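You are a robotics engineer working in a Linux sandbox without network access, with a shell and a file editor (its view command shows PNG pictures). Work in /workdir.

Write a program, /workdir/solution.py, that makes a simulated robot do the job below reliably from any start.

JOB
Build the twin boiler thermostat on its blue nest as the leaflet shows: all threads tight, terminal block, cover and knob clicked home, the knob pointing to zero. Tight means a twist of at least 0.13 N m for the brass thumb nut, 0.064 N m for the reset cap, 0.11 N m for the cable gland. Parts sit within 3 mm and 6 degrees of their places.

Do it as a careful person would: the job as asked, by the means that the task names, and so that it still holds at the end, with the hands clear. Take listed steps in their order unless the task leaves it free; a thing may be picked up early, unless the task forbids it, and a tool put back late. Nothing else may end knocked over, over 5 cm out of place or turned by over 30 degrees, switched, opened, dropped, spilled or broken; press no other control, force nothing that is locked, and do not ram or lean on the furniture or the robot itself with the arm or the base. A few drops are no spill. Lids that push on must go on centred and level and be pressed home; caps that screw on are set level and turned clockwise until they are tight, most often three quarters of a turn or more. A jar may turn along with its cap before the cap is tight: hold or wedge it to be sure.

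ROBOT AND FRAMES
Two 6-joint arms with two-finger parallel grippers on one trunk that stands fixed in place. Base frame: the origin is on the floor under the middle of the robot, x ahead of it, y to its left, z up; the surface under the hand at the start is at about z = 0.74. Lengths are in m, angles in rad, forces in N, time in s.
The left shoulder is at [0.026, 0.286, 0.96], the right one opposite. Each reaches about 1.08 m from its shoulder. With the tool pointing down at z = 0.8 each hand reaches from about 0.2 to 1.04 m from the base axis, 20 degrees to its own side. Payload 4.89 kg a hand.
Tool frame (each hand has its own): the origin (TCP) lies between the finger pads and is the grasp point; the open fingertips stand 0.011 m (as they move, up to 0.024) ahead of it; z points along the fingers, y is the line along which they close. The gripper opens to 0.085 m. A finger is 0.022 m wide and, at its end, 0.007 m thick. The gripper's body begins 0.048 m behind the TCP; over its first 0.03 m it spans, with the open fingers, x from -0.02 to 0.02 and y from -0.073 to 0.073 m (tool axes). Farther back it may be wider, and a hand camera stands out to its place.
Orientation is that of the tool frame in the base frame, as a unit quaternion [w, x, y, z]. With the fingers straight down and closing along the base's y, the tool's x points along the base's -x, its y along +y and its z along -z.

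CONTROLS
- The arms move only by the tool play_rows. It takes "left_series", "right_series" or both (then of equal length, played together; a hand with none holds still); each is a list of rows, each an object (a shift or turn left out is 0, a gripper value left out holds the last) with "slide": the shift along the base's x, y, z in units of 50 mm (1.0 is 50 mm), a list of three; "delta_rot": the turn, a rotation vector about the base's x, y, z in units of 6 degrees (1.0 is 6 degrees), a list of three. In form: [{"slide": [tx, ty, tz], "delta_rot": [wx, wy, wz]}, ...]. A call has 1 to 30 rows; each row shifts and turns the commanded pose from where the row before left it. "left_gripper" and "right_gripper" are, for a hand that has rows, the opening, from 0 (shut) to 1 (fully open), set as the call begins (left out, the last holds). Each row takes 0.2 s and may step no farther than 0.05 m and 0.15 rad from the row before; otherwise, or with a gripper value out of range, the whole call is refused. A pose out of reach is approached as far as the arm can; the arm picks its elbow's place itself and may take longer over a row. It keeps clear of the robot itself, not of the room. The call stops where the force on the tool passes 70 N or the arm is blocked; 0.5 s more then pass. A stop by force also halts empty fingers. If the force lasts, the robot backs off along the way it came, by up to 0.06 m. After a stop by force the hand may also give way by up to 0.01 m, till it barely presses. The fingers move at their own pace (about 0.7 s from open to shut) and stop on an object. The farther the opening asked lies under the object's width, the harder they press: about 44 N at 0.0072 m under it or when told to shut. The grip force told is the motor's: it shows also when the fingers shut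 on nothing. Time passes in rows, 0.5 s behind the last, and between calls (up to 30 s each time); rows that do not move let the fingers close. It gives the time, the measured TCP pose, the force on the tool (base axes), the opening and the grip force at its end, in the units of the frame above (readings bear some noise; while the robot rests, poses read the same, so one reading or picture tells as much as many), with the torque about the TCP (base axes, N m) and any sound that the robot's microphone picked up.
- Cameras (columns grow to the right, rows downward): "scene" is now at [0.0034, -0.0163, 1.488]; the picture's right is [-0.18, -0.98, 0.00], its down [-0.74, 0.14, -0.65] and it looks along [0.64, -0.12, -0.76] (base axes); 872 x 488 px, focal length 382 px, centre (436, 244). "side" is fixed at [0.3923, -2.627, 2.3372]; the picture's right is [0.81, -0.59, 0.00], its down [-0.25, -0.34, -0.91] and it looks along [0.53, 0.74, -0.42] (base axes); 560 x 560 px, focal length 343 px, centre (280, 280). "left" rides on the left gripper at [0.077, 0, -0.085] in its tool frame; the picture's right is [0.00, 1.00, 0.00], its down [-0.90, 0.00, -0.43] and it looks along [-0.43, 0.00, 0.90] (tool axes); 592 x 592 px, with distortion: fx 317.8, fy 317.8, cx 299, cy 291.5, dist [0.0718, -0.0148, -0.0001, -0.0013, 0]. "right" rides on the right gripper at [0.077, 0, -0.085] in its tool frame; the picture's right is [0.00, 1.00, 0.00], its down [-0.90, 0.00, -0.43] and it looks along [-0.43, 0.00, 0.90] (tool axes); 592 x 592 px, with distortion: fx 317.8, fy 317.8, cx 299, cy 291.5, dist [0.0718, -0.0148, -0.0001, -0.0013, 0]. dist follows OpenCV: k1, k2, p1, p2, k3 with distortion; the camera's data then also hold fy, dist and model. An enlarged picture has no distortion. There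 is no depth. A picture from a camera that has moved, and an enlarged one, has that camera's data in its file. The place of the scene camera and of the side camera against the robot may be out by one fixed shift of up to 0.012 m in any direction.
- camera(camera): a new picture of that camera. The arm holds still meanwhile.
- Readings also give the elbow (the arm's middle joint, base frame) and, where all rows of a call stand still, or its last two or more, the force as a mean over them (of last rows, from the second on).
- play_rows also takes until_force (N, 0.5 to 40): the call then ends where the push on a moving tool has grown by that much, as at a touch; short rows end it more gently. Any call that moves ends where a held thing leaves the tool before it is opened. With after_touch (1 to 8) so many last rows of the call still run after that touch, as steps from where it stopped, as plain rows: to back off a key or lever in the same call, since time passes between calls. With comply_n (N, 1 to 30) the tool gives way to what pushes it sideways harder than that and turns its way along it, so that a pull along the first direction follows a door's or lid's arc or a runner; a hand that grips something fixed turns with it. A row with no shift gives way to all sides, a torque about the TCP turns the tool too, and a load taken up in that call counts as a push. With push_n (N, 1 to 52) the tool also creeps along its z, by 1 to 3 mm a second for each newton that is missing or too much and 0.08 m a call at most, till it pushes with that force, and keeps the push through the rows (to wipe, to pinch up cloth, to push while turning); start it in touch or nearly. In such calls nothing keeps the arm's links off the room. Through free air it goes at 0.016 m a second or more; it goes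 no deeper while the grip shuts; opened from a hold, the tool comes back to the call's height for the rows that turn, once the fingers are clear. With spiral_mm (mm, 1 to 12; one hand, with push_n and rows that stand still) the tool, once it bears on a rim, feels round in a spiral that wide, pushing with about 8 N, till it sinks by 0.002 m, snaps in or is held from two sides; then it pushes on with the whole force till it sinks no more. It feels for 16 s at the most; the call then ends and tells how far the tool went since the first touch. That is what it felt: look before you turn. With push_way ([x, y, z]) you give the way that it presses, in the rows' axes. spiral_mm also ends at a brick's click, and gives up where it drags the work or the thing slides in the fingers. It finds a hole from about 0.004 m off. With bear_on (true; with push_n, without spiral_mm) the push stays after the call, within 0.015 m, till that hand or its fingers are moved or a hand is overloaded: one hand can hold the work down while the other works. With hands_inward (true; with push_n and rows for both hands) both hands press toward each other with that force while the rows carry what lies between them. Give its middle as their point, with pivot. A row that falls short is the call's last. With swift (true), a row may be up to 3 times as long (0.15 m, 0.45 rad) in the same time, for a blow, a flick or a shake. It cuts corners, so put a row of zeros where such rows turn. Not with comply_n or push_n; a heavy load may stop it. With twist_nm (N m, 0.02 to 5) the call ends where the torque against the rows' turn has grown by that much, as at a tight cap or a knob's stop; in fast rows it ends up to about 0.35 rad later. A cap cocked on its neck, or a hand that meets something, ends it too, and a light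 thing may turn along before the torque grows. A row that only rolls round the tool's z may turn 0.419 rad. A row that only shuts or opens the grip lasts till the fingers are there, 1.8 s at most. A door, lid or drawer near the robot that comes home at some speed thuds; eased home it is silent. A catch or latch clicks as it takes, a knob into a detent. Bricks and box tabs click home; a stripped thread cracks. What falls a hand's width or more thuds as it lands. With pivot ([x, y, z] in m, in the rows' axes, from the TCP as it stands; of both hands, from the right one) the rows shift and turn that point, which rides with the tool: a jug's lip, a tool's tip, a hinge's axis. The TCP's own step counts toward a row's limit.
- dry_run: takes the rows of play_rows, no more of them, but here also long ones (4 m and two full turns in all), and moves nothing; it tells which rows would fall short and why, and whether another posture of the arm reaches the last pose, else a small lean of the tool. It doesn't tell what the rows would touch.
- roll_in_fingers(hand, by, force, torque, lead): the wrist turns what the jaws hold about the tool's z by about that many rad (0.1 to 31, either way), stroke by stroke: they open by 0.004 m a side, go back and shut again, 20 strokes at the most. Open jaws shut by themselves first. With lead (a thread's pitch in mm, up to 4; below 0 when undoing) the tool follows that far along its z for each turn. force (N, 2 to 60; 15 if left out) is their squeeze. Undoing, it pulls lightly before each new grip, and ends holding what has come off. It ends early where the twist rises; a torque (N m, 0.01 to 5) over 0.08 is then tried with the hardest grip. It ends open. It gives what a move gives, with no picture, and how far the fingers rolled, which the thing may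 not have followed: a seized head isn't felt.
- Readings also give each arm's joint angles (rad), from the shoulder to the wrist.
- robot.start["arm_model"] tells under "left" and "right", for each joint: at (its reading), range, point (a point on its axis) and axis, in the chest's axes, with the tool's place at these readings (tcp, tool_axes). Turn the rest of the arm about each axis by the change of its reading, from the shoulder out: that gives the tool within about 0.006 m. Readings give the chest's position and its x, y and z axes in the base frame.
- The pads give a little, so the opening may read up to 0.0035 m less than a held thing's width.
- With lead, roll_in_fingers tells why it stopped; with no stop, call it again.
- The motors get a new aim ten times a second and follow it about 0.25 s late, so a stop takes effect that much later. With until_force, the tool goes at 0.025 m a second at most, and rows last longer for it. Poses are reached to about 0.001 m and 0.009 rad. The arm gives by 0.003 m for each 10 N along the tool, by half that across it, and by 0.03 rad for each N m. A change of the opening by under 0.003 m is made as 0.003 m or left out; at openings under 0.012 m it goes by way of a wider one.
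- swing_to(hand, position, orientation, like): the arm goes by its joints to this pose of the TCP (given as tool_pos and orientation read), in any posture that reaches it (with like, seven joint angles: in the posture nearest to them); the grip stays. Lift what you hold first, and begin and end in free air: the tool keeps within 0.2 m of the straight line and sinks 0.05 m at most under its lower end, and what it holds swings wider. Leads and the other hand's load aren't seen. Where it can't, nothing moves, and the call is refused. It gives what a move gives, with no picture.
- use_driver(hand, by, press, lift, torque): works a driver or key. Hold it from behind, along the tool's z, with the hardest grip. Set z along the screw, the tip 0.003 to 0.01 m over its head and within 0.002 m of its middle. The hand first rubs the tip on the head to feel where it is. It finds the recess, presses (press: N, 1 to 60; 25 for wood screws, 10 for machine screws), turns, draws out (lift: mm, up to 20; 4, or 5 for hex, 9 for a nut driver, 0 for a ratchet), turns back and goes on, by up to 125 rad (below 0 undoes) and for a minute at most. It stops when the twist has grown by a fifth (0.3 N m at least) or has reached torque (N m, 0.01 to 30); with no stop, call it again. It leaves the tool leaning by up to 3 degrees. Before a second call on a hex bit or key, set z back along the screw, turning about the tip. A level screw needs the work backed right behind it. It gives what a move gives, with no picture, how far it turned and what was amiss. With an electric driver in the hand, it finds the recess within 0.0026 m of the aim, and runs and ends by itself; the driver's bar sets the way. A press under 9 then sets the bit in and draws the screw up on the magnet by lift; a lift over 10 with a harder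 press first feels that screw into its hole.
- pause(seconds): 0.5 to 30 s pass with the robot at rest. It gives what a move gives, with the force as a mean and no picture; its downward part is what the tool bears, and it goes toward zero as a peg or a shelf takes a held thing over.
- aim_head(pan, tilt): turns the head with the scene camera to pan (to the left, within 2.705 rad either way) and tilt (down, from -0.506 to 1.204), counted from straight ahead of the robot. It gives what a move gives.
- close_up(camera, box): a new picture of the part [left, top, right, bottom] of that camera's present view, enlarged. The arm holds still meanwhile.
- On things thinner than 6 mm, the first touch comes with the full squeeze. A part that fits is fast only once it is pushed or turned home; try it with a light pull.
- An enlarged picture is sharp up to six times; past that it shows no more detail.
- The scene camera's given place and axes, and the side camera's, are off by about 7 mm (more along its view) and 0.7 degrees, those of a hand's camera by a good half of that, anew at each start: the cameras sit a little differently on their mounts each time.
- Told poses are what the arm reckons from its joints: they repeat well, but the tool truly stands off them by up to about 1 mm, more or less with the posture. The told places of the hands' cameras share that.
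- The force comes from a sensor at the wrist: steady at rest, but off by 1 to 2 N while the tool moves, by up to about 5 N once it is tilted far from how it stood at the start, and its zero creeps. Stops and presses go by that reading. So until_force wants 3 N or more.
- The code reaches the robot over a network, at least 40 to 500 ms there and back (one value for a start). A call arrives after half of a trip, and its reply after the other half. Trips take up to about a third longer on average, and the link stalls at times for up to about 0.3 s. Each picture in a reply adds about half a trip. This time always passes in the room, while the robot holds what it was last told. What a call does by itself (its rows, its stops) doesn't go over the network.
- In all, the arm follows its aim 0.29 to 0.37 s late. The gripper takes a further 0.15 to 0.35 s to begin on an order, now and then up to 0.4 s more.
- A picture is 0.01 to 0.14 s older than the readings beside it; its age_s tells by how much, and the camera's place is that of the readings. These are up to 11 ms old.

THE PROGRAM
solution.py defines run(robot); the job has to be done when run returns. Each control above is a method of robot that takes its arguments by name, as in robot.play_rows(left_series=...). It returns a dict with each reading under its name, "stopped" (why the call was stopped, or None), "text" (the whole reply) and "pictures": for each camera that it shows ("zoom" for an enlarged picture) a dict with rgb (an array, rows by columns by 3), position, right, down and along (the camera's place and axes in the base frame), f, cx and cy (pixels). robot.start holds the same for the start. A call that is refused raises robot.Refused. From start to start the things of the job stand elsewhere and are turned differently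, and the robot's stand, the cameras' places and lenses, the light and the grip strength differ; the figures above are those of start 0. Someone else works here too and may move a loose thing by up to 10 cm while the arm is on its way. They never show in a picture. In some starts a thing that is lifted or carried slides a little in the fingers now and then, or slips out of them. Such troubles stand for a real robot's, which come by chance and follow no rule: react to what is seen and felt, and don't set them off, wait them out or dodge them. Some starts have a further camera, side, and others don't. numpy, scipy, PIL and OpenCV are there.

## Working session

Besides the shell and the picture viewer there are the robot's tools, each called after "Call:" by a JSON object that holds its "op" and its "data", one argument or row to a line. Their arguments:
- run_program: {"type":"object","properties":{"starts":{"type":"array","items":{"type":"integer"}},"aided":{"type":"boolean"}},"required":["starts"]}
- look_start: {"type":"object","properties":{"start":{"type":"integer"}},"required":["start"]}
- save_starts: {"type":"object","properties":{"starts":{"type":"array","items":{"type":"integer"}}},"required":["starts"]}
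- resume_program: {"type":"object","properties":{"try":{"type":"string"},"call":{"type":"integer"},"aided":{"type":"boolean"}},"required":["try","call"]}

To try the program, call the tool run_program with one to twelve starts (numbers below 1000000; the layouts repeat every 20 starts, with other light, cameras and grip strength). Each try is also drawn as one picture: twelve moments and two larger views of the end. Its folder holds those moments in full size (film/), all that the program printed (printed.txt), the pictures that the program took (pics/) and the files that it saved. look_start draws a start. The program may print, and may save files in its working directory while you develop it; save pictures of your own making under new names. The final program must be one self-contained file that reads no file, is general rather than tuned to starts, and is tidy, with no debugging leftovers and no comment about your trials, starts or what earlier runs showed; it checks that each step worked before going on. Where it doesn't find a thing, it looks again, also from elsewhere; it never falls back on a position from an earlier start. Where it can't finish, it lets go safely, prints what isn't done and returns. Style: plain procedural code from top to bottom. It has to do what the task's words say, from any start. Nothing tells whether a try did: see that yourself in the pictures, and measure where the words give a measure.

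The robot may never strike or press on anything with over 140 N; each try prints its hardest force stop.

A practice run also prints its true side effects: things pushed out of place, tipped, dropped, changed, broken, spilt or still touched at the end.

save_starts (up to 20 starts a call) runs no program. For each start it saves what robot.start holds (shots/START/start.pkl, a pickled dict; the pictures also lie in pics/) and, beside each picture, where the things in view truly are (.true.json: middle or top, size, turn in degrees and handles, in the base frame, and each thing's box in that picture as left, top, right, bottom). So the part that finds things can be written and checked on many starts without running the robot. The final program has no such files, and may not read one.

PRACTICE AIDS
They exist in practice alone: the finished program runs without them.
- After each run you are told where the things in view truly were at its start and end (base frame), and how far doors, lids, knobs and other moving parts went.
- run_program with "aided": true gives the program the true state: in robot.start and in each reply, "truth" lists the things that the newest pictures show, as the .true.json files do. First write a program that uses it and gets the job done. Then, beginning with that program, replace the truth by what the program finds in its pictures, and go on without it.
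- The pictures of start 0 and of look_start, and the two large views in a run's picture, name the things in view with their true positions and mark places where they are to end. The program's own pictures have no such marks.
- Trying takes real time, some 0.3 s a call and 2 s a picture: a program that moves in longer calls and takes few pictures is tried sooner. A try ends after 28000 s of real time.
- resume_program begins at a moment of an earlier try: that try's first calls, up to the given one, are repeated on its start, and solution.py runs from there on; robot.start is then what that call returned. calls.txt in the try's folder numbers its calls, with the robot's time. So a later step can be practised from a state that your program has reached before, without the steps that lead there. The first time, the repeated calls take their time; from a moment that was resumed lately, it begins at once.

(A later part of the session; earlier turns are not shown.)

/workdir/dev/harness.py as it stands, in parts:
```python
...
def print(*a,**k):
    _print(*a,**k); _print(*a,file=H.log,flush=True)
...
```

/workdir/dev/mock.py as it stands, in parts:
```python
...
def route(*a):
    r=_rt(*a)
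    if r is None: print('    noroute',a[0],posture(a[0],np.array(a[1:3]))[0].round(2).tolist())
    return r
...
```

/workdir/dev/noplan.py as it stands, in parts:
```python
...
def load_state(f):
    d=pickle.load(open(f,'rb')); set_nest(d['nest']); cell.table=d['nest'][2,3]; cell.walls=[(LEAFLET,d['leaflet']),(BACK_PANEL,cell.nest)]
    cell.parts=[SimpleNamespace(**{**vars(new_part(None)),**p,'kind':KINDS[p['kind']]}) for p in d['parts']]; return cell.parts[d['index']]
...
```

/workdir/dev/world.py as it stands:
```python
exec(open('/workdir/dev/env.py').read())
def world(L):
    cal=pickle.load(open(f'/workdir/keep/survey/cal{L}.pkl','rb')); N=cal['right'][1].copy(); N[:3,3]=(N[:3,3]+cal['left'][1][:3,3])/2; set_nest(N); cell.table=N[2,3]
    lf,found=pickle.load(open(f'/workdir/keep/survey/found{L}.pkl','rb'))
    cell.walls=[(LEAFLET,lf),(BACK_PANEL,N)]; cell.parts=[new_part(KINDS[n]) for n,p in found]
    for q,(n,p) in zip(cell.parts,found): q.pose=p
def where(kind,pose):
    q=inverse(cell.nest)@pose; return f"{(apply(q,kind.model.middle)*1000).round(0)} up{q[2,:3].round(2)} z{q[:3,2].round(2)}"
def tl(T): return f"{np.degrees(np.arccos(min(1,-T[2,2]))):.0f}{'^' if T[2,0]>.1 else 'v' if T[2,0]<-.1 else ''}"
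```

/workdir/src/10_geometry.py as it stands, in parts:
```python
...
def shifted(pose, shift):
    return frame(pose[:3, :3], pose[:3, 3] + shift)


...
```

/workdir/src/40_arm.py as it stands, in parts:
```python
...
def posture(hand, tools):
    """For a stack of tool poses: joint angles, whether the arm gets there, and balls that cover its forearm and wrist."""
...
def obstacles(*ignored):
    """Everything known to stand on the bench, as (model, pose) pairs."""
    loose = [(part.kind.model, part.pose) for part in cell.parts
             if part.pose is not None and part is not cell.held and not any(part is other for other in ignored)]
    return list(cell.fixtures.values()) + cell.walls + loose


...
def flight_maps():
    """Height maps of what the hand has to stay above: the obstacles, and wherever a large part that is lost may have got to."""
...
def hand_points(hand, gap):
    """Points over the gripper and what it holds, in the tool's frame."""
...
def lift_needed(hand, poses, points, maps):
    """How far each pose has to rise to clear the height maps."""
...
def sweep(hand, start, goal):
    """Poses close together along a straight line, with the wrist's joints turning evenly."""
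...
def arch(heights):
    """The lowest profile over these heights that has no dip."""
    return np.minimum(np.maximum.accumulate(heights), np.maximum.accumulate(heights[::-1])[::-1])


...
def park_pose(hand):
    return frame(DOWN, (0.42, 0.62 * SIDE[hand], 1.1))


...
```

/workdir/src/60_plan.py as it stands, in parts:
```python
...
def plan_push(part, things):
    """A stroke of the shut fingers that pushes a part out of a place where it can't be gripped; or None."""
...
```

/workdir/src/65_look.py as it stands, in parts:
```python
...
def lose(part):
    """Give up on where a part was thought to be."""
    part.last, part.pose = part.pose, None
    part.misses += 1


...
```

View /workdir/view/s.jpg

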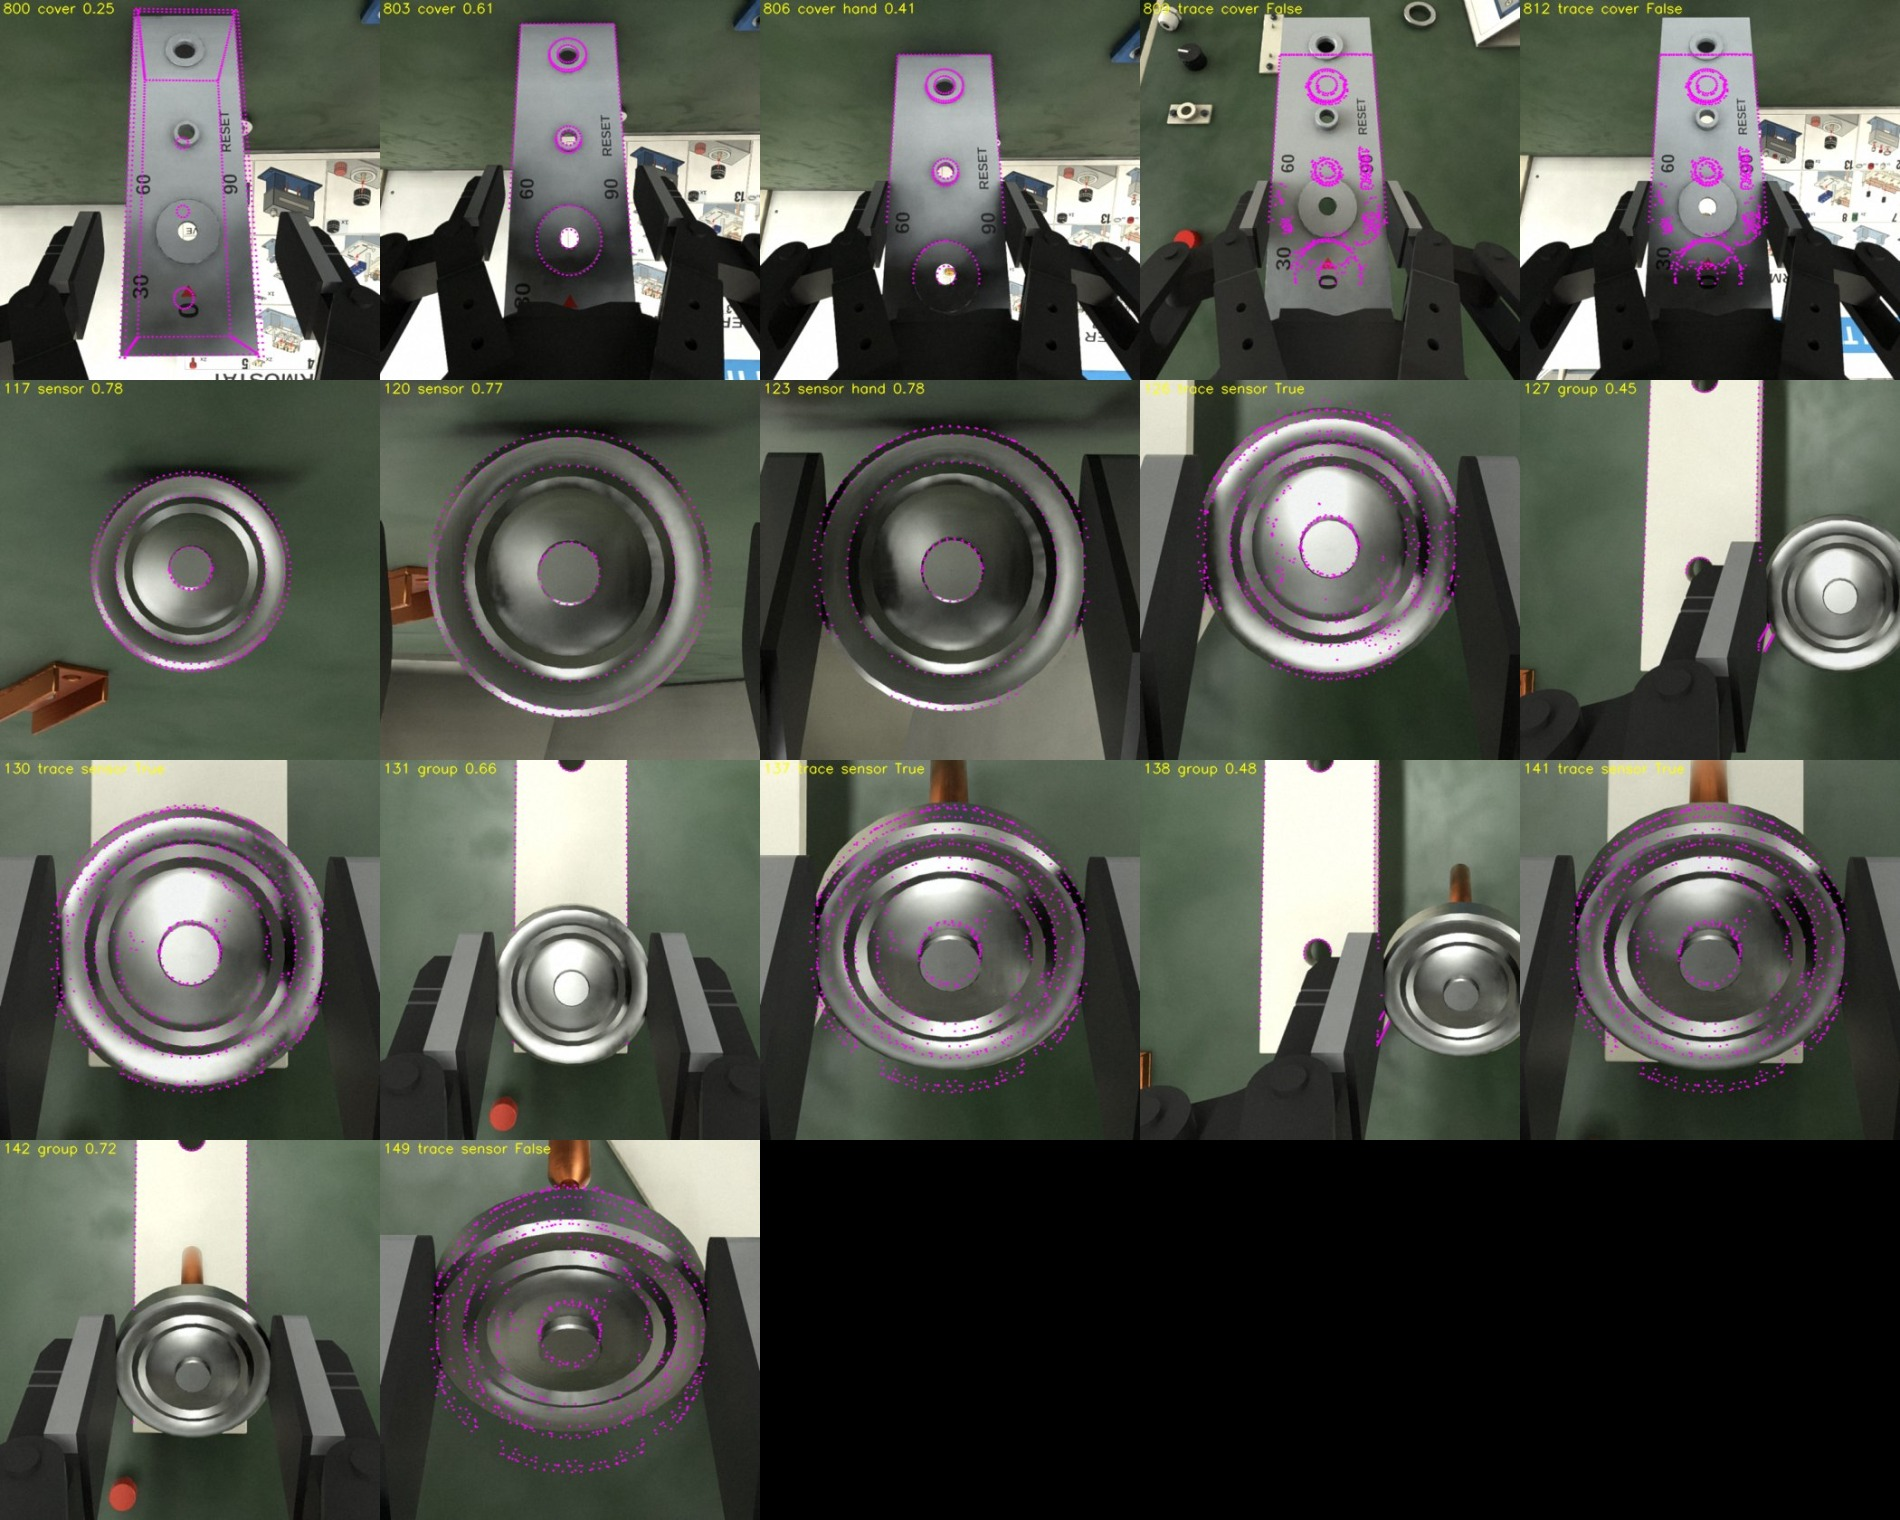

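```bash
cd /workdir; export OMP_NUM_THREADS=1 OPENBLAS_NUM_THREADS=1; ls runs/015_start54/vw/*noplan* | tail -1; cat > /tmp/b.py <<'E'
exec(open('/workdir/dev/noplan.py').read().split("if __name__")[0])
part=load_state(sys.argv[1]); m=plan_push(part,obstacles(part)); p=shifted(m.entry,m.shift); print(m.hand,p[:3,3],posture(m.hand,np.array([m.entry,p,park_pose(m.hand)]))[:2])
lose(part); maps=flight_maps(); pts=hand_points(m.hand,4)
for goal in (park_pose(m.hand),):
    poses=sweep(m.hand,p,goal); l=lift_needed(m.hand,poses,pts,maps); print(l.round(3)[:20]); poses[:,2,3]=arch(poses[:,2,3]+l); j,a,_=posture(m.hand,poses); print(j[:12],a)
print(route(m.hand,p,park_pose(m.hand),4) is None)
E
python3 /tmp/b.py $(ls runs/015_start54/vw/*noplan* | tail -1); grep -B12 -A3 'TAKE FAILED deck' runs/015_start54/log.txt | cut -c1-250 | grep -v 'pic e'; grep -B16 'tighten cap 0.250' runs/015_start49/log.txt | grep -v '   |' | cut -c1-250;  grep -B40 'tighten cap 0.109' runs/015_start42/log.txt | grep -v '   |' | cut -c1-150
```

```text
runs/015_start54/vw/0640_0344_noplan.pkl
right [0.869 0.01  0.842] (array([[ 0.291,  1.187,  0.475, -0.   ,  0.   ,  0.291],
       [ 0.341,  1.362,  0.119, -0.   ,  0.   ,  0.341],
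       [-0.839, -0.241,  1.89 , -0.   ,  0.   , -0.839]]), array([ True, False,  True]))
[0. 0. 0. 0. 0. 0. 0. 0. 0. 0. 0. 0. 0. 0. 0. 0. 0. 0. 0. 0.]
[[ 0.341  1.362  0.119 -0.     0.     0.341]
 [ 0.334  1.254  0.329 -0.     0.     0.334]
 [ 0.327  1.19   0.449 -0.     0.     0.327]
 [ 0.319  1.138  0.543 -0.     0.     0.319]
 [ 0.311  1.093  0.623 -0.     0.     0.311]
 [ 0.304  1.052  0.694 -0.     0.     0.304]
 [ 0.295  1.014  0.758 -0.     0.     0.295]
 [ 0.287  0.979  0.816 -0.     0.     0.287]
 [ 0.279  0.945  0.871 -0.     0.     0.279]
 [ 0.27   0.913  0.921 -0.     0.     0.27 ]
 [ 0.261  0.882  0.969 -0.     0.     0.261]
 [ 0.252  0.852  1.015 -0.     0.     0.252]] [False  True  True  True  True  True  True  True  True  True  True  True  True  True  True  True  True  True  True  True  True  True  True  True  True  True  True  True
  True  True  True  True  True  True  True  True  True  True  True  True  True  True  True  True  True  True  True  True  True  True  True  True  True  True  True  True
  True  True  True  True  True  True  True  True  True  True  True  True  True]
True
      fit deck v1 d[-0.24 -0.19  0.02] r[ 0.01 -0.01  0.07] s0.84
      fit deck v1 d[-0.24 -0.19  0.02] r[ 0.   -0.01  0.08] s0.58
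    #181 344.9 play_rows {'left_series': 2} -> [-314.06  219.98   74.47] F[1.1 0.6 0.6] Tz0.000 gap54.5 g0 e[-0.86 -0.22 -0.45][-0.18  0.28 -0.05] 
    #182 347.0 play_rows {'left_series': 7, 'until_force': 6.0} -> [-314.16  221.08   39.67] F[0.9 0.7 0.9] Tz0.000 gap54.5 g0 e[-0.31 -0.43 -0.59][ 0.02 -0.03 -0.11] 
      fit deck v1 d[0.06 0.22 0.05] r[ 0.01 -0.03  0.06] s0.81
      fit deck v2 d[-0.06 -0.12  0.07] r[ 0.01 -0.04 -0.04] s0.81
    #184 349.0 play_rows {'left_series': 4, 'until_force': 6.0} -> [-314.74  220.32   25.36] F[0.7 0.8 0.8] Tz0.000 gap54.5 g0 e[-0.68 -0.19 -0.09][-0.37 -0.23 -0.2 ] 
    #185 351.4 play_rows {'left_series': 1, 'left_gripper': 0.0} -> [-314.74  220.42   25.26] F[1.  0.5 0.5] Tz0.010 gap48.1 g48 e[-0.58 -0.19 -0.19][-0.38  0.   -0.2 ] 
      fit deck in hand v1 d[-0.16  0.09 -0.12] r[ 0.07 -0.29 -0.01] s0.78 at [-0.41 -0.12  9.58]
    #187 353.6 play_rows {'left_series': 7} -> [-314.33  219.96   94.  ] F[1.  0.7 0.1] Tz-0.010 gap37.3 g0 e[-0.88 -0.29 -0.89][-0.27  0.24 -0.2 ]! {'stopped': 'stopped in row 7 (left hand): the held thing left the tool; the commanded pose is now th
    [187 t354 r583] TAKE FAILED deck held
    [187 t354 r583] SET ASIDE deck gap37.3
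    #188 354.6 play_rows {'left_series': 1, 'left_gripper': 0.0} -> [-314.23  219.96   93.7 ] F[1.2 0.7 0.3] Tz-0.010 gap0.0 g40 e[ 0.  -0.1 -0.3][-0.01  0.11 -0.  ] 
    #189 356.4 play_rows {'left_series': 1, 'left_gripper': 0.635} -> [-314.23  219.96   93.7 ] F[1.2 1.1 0.2] Tz-0.010 gap54.1 g0 e[ 0.  -0.1 -0.3][-0.01  0.11 -0.  ] 
    #958 1714.3 play_rows {'right_series': 14, 'twist_nm': 0.09} -> [ 12.64  -0.11 177.78] F[0.  1.5 0.7] Tz0.000 gap20.6 g47 e[-0.6  -0.1  -0.58][-0.07  0.06 -0.52] 
    #959 1715.6 play_rows {'right_series': 1, 'right_gripper': 0.309} -> [ 12.64  -0.11 178.68] F[0.  1.2 0. ] Tz-0.030 gap26.9 g0 e[-0.6  -0.1   0.32][-0.07  0.06 -0.38] 
    #960 1719.1 play_rows {'right_series': 14} -> [ 12.44  -0.31 178.48] F[0.3 0.5 0.3] Tz-0.020 gap26.9 g0 e[-0.8   0.1   0.12][ 0.06  0.06 -0.2 ] 
    #961 1721.1 play_rows {'right_series': 3, 'right_gripper': 0.151} -> [ 12.54  -0.21 177.38] F[0.3 0.3 3.3] Tz-0.010 gap20.6 g47 e[-0.9   0.    0.59][ 0.06  0.06 -0.31] 
    #962 1724.7 play_rows {'right_series': 14, 'twist_nm': 0.09} -> [ 12.74   0.19 176.48] F[0.2 0.9 0.4] Tz-0.070 gap20.6 g46 e[-0.5  -0.2  -0.31][-0.04 -0.08 70.83]! {'stopped': 'stopped in row 13 (right hand): the torque grew by the amount asked; 
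    #963 1726.0 play_rows {'right_series': 1, 'right_gripper': 0.309} -> [ 12.74   0.19 176.48] F[0.1 0.7 0.1] Tz-0.010 gap26.9 g0 e[0. 0. 0.][-0.   -0.    0.73] 
    #964 1727.1 play_rows {'right_series': 2} -> [ 12.74   0.09 176.58] F[0.1 1.  1.2] Tz0.000 gap26.9 g0 e[-0.1  0.   0.1][-0.11  0.13  0.49] 
    #965 1729.4 play_rows {'right_series': 3, 'right_gripper': 0.151} -> [ 12.64   0.19 176.58] F[0.1 0.9 3.5] Tz0.000 gap20.6 g46 e[ 0.2  -0.2   0.48][-0.11  0.13  0.34] 
    #966 1730.9 play_rows {'right_series': 3} -> [ 12.64   0.19 176.58] F[0.3 1.1 3.1] Tz0.050 gap20.6 g46 e[ 0.2  -0.2   0.48][-0.21  0.18  0.7 ] 
    #967 1732.2 play_rows {'right_series': 3} -> [ 12.64   0.19 176.58] F[0.1 0.8 3.2] Tz0.080 gap20.6 g47 e[ 0.2  -0.2   0.48][-0.19  0.19  0.6 ] 
    #968 1733.5 play_rows {'right_series': 3} -> [ 12.64   0.19 176.58] F[-0.1  0.6  3.5] Tz0.080 gap20.6 g47 e[ 0.2  -0.2   0.48][-0.18  0.2   0.86] 
    #969 1734.8 play_rows {'right_series': 3} -> [ 12.64   0.19 176.48] F[-0.6  0.3  3.2] Tz0.090 gap20.6 g47 e[ 0.2  -0.2   0.38][-0.16  0.2   0.96] 
    #970 1736.0 play_rows {'right_series': 3} -> [ 12.64   0.19 176.48] F[-0.4 -0.1  1. ] Tz0.090 gap20.6 g46 e[ 0.2  -0.2   0.38][-0.15  0.21  0.86] 
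    #971 1737.5 play_rows {'right_series': 3} -> [ 12.64   0.19 176.48] F[0.1 0.6 0.6] Tz0.250 gap20.6 g47 e[ 0.2  -0.2   0.38][-0.13  0.21  0.96] 
      tighten cap 0.250 calls9
    #892 1723.0 play_rows {'right_series': 7, 'twist_nm': 0.09} -> [ 11.29  -1.01 181.75] F[-0.6 -0.1 -0.1] Tz-0.030 gap20.8 g60 e[-0.6  0.5  2.4][ 0.
    #893 1724.4 play_rows {'right_series': 1, 'right_gripper': 0.309} -> [ 11.29  -1.01 181.75] F[-0.4  0.  -0.3] Tz-0.020 gap26.4 g0 e[-0.6  0.5  2.4
    #894 1728.1 play_rows {'right_series': 14} -> [ 11.09  -0.81 181.35] F[-0.4  0.2 -1.4] Tz-0.010 gap26.4 g0 e[-0.4  0.7  2. ][-0.32 -0.02 -0.1 ] 
    #895 1729.5 play_rows {'right_series': 3, 'right_gripper': 0.151} -> [ 11.79  -1.01 180.75] F[-1.3  0.7  3.5] Tz-0.010 gap20.8 g47 e[-1.    0.7   
    #896 1733.3 play_rows {'right_series': 14, 'twist_nm': 0.09} -> [ 12.29  -0.81 179.75] F[0.2 0.6 2.6] Tz0.000 gap20.8 g46 e[-0.8   0.2   2.84][-0.
    #897 1734.7 play_rows {'right_series': 1, 'right_gripper': 0.309} -> [ 12.39  -0.81 178.85] F[ 0.1 -0.5 -0.5] Tz-0.030 gap26.8 g0 e[-0.8   0.1   1
    #898 1738.4 play_rows {'right_series': 14} -> [ 12.49  -0.61 178.95] F[-0.8 -0.3 -0.6] Tz-0.010 gap26.8 g0 e[-0.6  -0.    2.04][-0.08 -0.42 -0.16]
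    #899 1739.8 play_rows {'right_series': 3, 'right_gripper': 0.151} -> [ 11.89  -0.41 178.75] F[-0.5 -0.2 -0.4] Tz-0.020 gap20.8 g47 e[-0.6  -0.1   
    #900 1743.5 play_rows {'right_series': 14, 'twist_nm': 0.09} -> [ 11.69  -0.11 177.75] F[-0.9  0.4 -0.2] Tz0.000 gap20.8 g47 e[-0.3   0.1   1.78][
    #901 1745.0 play_rows {'right_series': 1, 'right_gripper': 0.309} -> [ 11.69  -0.11 177.85] F[-0.8  0.8 -0.5] Tz-0.010 gap26.4 g0 e[-0.3   0.1   1
    #902 1748.7 play_rows {'right_series': 14} -> [ 11.69  -0.51 178.35] F[-0.4  0.2 -1.1] Tz-0.010 gap26.4 g0 e[-0.7   0.1   2.38][-0.19 -0.41  0.21]
    #903 1750.2 play_rows {'right_series': 3, 'right_gripper': 0.151} -> [ 11.59  -0.51 178.15] F[0.  0.3 1.4] Tz-0.020 gap20.8 g47 e[-0.8   0.3   3.4
    #904 1754.6 play_rows {'right_series': 14, 'twist_nm': 0.09} -> [ 11.89  -0.21 177.25] F[-1.2 -0.2 -1.7] Tz0.010 gap20.8 g47 e[-0.5  -0.    2.54][
    #905 1756.1 play_rows {'right_series': 1, 'right_gripper': 0.309} -> [ 11.89  -0.31 177.25] F[-1.1  0.3 -2.1] Tz0.000 gap26.4 g0 e[-0.6  -0.    2.
    #906 1757.9 play_rows {'right_series': 5} -> [ 11.79  -0.41 177.35] F[-0.3  0.1 -0.5] Tz-0.010 gap26.4 g0 e[-0.7   0.1   2.64][0.36 0.13 0.02] 
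    #907 1759.4 play_rows {'right_series': 3, 'right_gripper': 0.151} -> [ 11.49  -0.51 176.45] F[-0.6  0.   1.8] Tz-0.010 gap20.8 g47 e[-0.8   0.4   
    #908 1760.8 play_rows {'right_series': 3} -> [ 11.49  -0.51 176.45] F[-1.6 -0.6  1.6] Tz0.010 gap20.8 g47 e[-0.8   0.4   2.74][ 0.37  0.12 -0.16] 
    #909 1762.3 play_rows {'right_series': 3} -> [ 11.49  -0.41 176.45] F[-1.9 -1.   2.2] Tz0.020 gap20.8 g47 e[-0.7   0.4   2.74][0.38 0.12 0.3 ] 
    #910 1763.8 play_rows {'right_series': 3} -> [ 11.49  -0.41 176.45] F[-0.7  0.1  1.8] Tz-0.010 gap20.8 g47 e[-0.7   0.4   2.74][0.39 0.11 0.14] 
    #911 1765.2 play_rows {'right_series': 3} -> [ 11.49  -0.51 176.45] F[-0.6  0.3  2. ] Tz0.000 gap20.8 g47 e[-0.8   0.4   2.74][ 0.35 -0.01  0.04] 
    #912 1766.7 play_rows {'right_series': 3} -> [ 11.49  -0.41 176.45] F[-0.7  0.2  2. ] Tz0.020 gap20.8 g47 e[-0.7   0.4   2.74][0.25 0.04 0.14] 
    #913 1768.1 play_rows {'right_series': 3} -> [ 11.49  -0.41 176.45] F[-1.5  0.1  2.1] Tz0.010 gap20.8 g47 e[-0.7   0.4   2.74][ 0.31  0.14 -0.21] 
    #914 1769.7 play_rows {'right_series': 3} -> [ 11.49  -0.41 176.45] F[-1.4  0.   1.6] Tz0.010 gap20.8 g47 e[-0.7   0.4   2.74][ 0.36 -0.01  0.2 ] 
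    #915 1771.2 play_rows {'right_series': 3} -> [ 11.49  -0.41 176.35] F[-0.7 -0.4  2.1] Tz0.020 gap20.8 g47 e[-0.7   0.4   2.64][0.33 0.14 0.39] 
    #916 1772.6 play_rows {'right_series': 3} -> [ 11.39  -0.41 176.35] F[-1.1  0.1  2.9] Tz0.010 gap20.8 g47 e[-0.7   0.5   2.64][0.28 0.04 0.01] 
      tighten cap 0.030 calls12
    #917 1774.1 play_rows {'right_series': 1, 'right_gripper': 0.309} -> [ 11.49  -0.51 175.65] F[-0.6 -0.4 -0.7] Tz0.010 gap26.8 g0 e[-0.8   0.4   1.
    #918 1777.1 play_rows {'right_series': 11} -> [ 11.49  -0.41 175.95] F[-0.9  0.  -0.2] Tz-0.020 gap26.8 g0 e[-0.7   0.4   2.24][-0.25 -0.22 -0.04]
    #919 1779.2 play_rows {'right_series': 3, 'right_gripper': 0.151} -> [ 11.59  -0.41 176.15] F[-0.6 -0.5 -0.4] Tz-0.030 gap20.8 g46 e[-0.7   0.6   
    #920 1780.8 play_rows {'right_series': 14, 'twist_nm': 0.09} -> [ 11.59  -0.21 175.95] F[ 0.4  0.5 -1.4] Tz-0.050 gap20.8 g47 e[-0.5   0.6   1.84]
    #921 1782.2 play_rows {'right_series': 1, 'right_gripper': 0.309} -> [ 11.59  -0.21 175.95] F[-0.7 -0.2 -0.4] Tz-0.010 gap26.8 g0 e[0. 0. 0.][ 0.1
    #922 1783.3 play_rows {'right_series': 1} -> [ 11.59  -0.21 175.95] F[-0.8 -0.4 -0.5] Tz-0.010 gap26.8 g0 e[0. 0. 0.][ 0.1  -0.04  1.87] 
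    #923 1785.2 play_rows {'right_series': 3, 'right_gripper': 0.151} -> [ 11.59  -0.31 175.95] F[-0.9 -0.3 -0.4] Tz-0.010 gap20.4 g47 e[ 0.1  0.2 -0.
    #924 1786.6 play_rows {'right_series': 3} -> [ 11.59  -0.21 175.95] F[-0.5  0.2 -0.5] Tz0.050 gap20.4 g46 e[ 0.2  0.2 -0.4][0.08 0.12 1.75] 
    #925 1788.0 play_rows {'right_series': 3} -> [ 11.59  -0.21 175.95] F[-1.1  0.4 -0.7] Tz0.100 gap20.4 g47 e[ 0.2  0.2 -0.4][0.1  0.14 1.81] 
      tighten cap 0.109 calls5
```

```bash
cd /workdir && wc -l src/*.py dev/*.py && ls runs | tail -30
```

```text
   218 src/10_geometry.py
    85 src/20_models.py
    82 src/25_kinds.py
   165 src/30_edges.py
   324 src/40_arm.py
   329 src/50_find.py
    89 src/55_bench.py
   312 src/60_plan.py
   206 src/65_look.py
   384 src/70_handle.py
    84 src/80_job.py
    37 dev/ba.py
     8 dev/cal.py
    10 dev/data.py
    25 dev/detect.py
    38 dev/env.py
    40 dev/exp1.py
    44 dev/fallen.py
   195 dev/harness.py
    38 dev/inhand.py
    82 dev/lib0.py
    18 dev/m1.py
    21 dev/m2.py
    79 dev/m3.py
     8 dev/m4.py
    19 dev/m5.py
    21 dev/main1.py
    77 dev/mock.py
     0 dev/none.py
    27 dev/noplan.py
    25 dev/ortho.py
     8 dev/ov.py
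    13 dev/pairs.py
    79 dev/pfit.py
    54 dev/pfit2.py
    26 dev/plan_test.py
    17 dev/sheet.py
    20 dev/stock.py
     7 dev/sub.py
    11 dev/surv.py
    18 dev/topview.py
    15 dev/vw.py
    17 dev/why.py
     9 dev/world.py
  3384 total
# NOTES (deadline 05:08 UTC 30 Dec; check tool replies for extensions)
Leaflet steps: 1 nest, 2 chassis, 3 2x bulb sensor, 4 2x deck, 5 2x push pin, 6 2x blade, 7 2x spring, 8 terminal block, 9 bridge,
10 2x thumb nut, 11 cover, 12 gland+reset cap+bezel, 13 knob.
Cream holders (bolted, empty, fixed relative to nest): sensor rack, chassis rest, bridge rest, pin holder, spring holder, gland holder.
Parts scattered; cover on its side, sensors lie (tilt 77), gland lies; chassis/bridge often tilted on things; parts may be under rack / between towers. Layout 12: bench turned ~40 deg.
shots/N: start pickles+truth (truth list capped at 16 things in view; 1 mm / 1 deg rounding). dev/topview.py -> view/top*.jpg
Machine: 2 cores, 3 GB, no compiler, no torch.
## Leaflet orientation (seen from robot, nest label at front): narrow tower left(+y), wide tower right. Chassis terminal end over wide tower, deck pins at back row.
Decks: brass contacts to front, green post at right (both). Terminal: side holes face right/outward. Bridge: brass spindle left, red pin right.
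Cover: label front, bezel boss left, reset middle, gland right. Knob pointer -> left (to the '0').
Program runs on this machine (cwd runs/NNN_startS), may import /workdir/dev while developing. close_up ~1 s real. dev/sheet.py RUN cols size ids -> view/s.jpg
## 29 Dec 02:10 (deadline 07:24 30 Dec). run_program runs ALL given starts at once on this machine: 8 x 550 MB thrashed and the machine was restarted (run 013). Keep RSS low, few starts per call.
dev/mockall.sh P seed layouts (kinematic mock), dev/noplan.py (why no plan), dev/world.py. Harness rewritten (wrap()), dev/build.sh none = full dev build, dev/surv.py = survey only.
## 29 Dec 02:30: bezel colour ignored; dev/stock.py DUMP redoes take_stock -> keep/survey/stateL.pkl (10,11,13,14,17,18,19 all 20 parts found); mock ok on all. Next: real runs (build none), starts 40+
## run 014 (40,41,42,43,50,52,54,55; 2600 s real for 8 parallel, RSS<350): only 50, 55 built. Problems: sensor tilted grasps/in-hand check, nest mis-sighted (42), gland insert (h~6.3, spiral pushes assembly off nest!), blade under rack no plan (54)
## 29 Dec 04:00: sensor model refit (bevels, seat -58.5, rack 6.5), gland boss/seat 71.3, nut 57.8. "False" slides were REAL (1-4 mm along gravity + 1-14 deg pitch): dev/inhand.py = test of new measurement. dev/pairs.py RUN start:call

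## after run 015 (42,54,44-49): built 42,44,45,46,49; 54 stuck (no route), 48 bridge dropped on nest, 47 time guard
009_start23
010_start20
010_start25
011_start20
012_start20
012_start25
013_start30
013_start31
013_start33
013_start34
013_start35
013_start37
013_start38
013_start39
014_start40
014_start41
014_start42
014_start43
014_start50
014_start52
014_start54
014_start55
015_start42
015_start44
015_start45
015_start46
015_start47
015_start48
015_start49
015_start54
```

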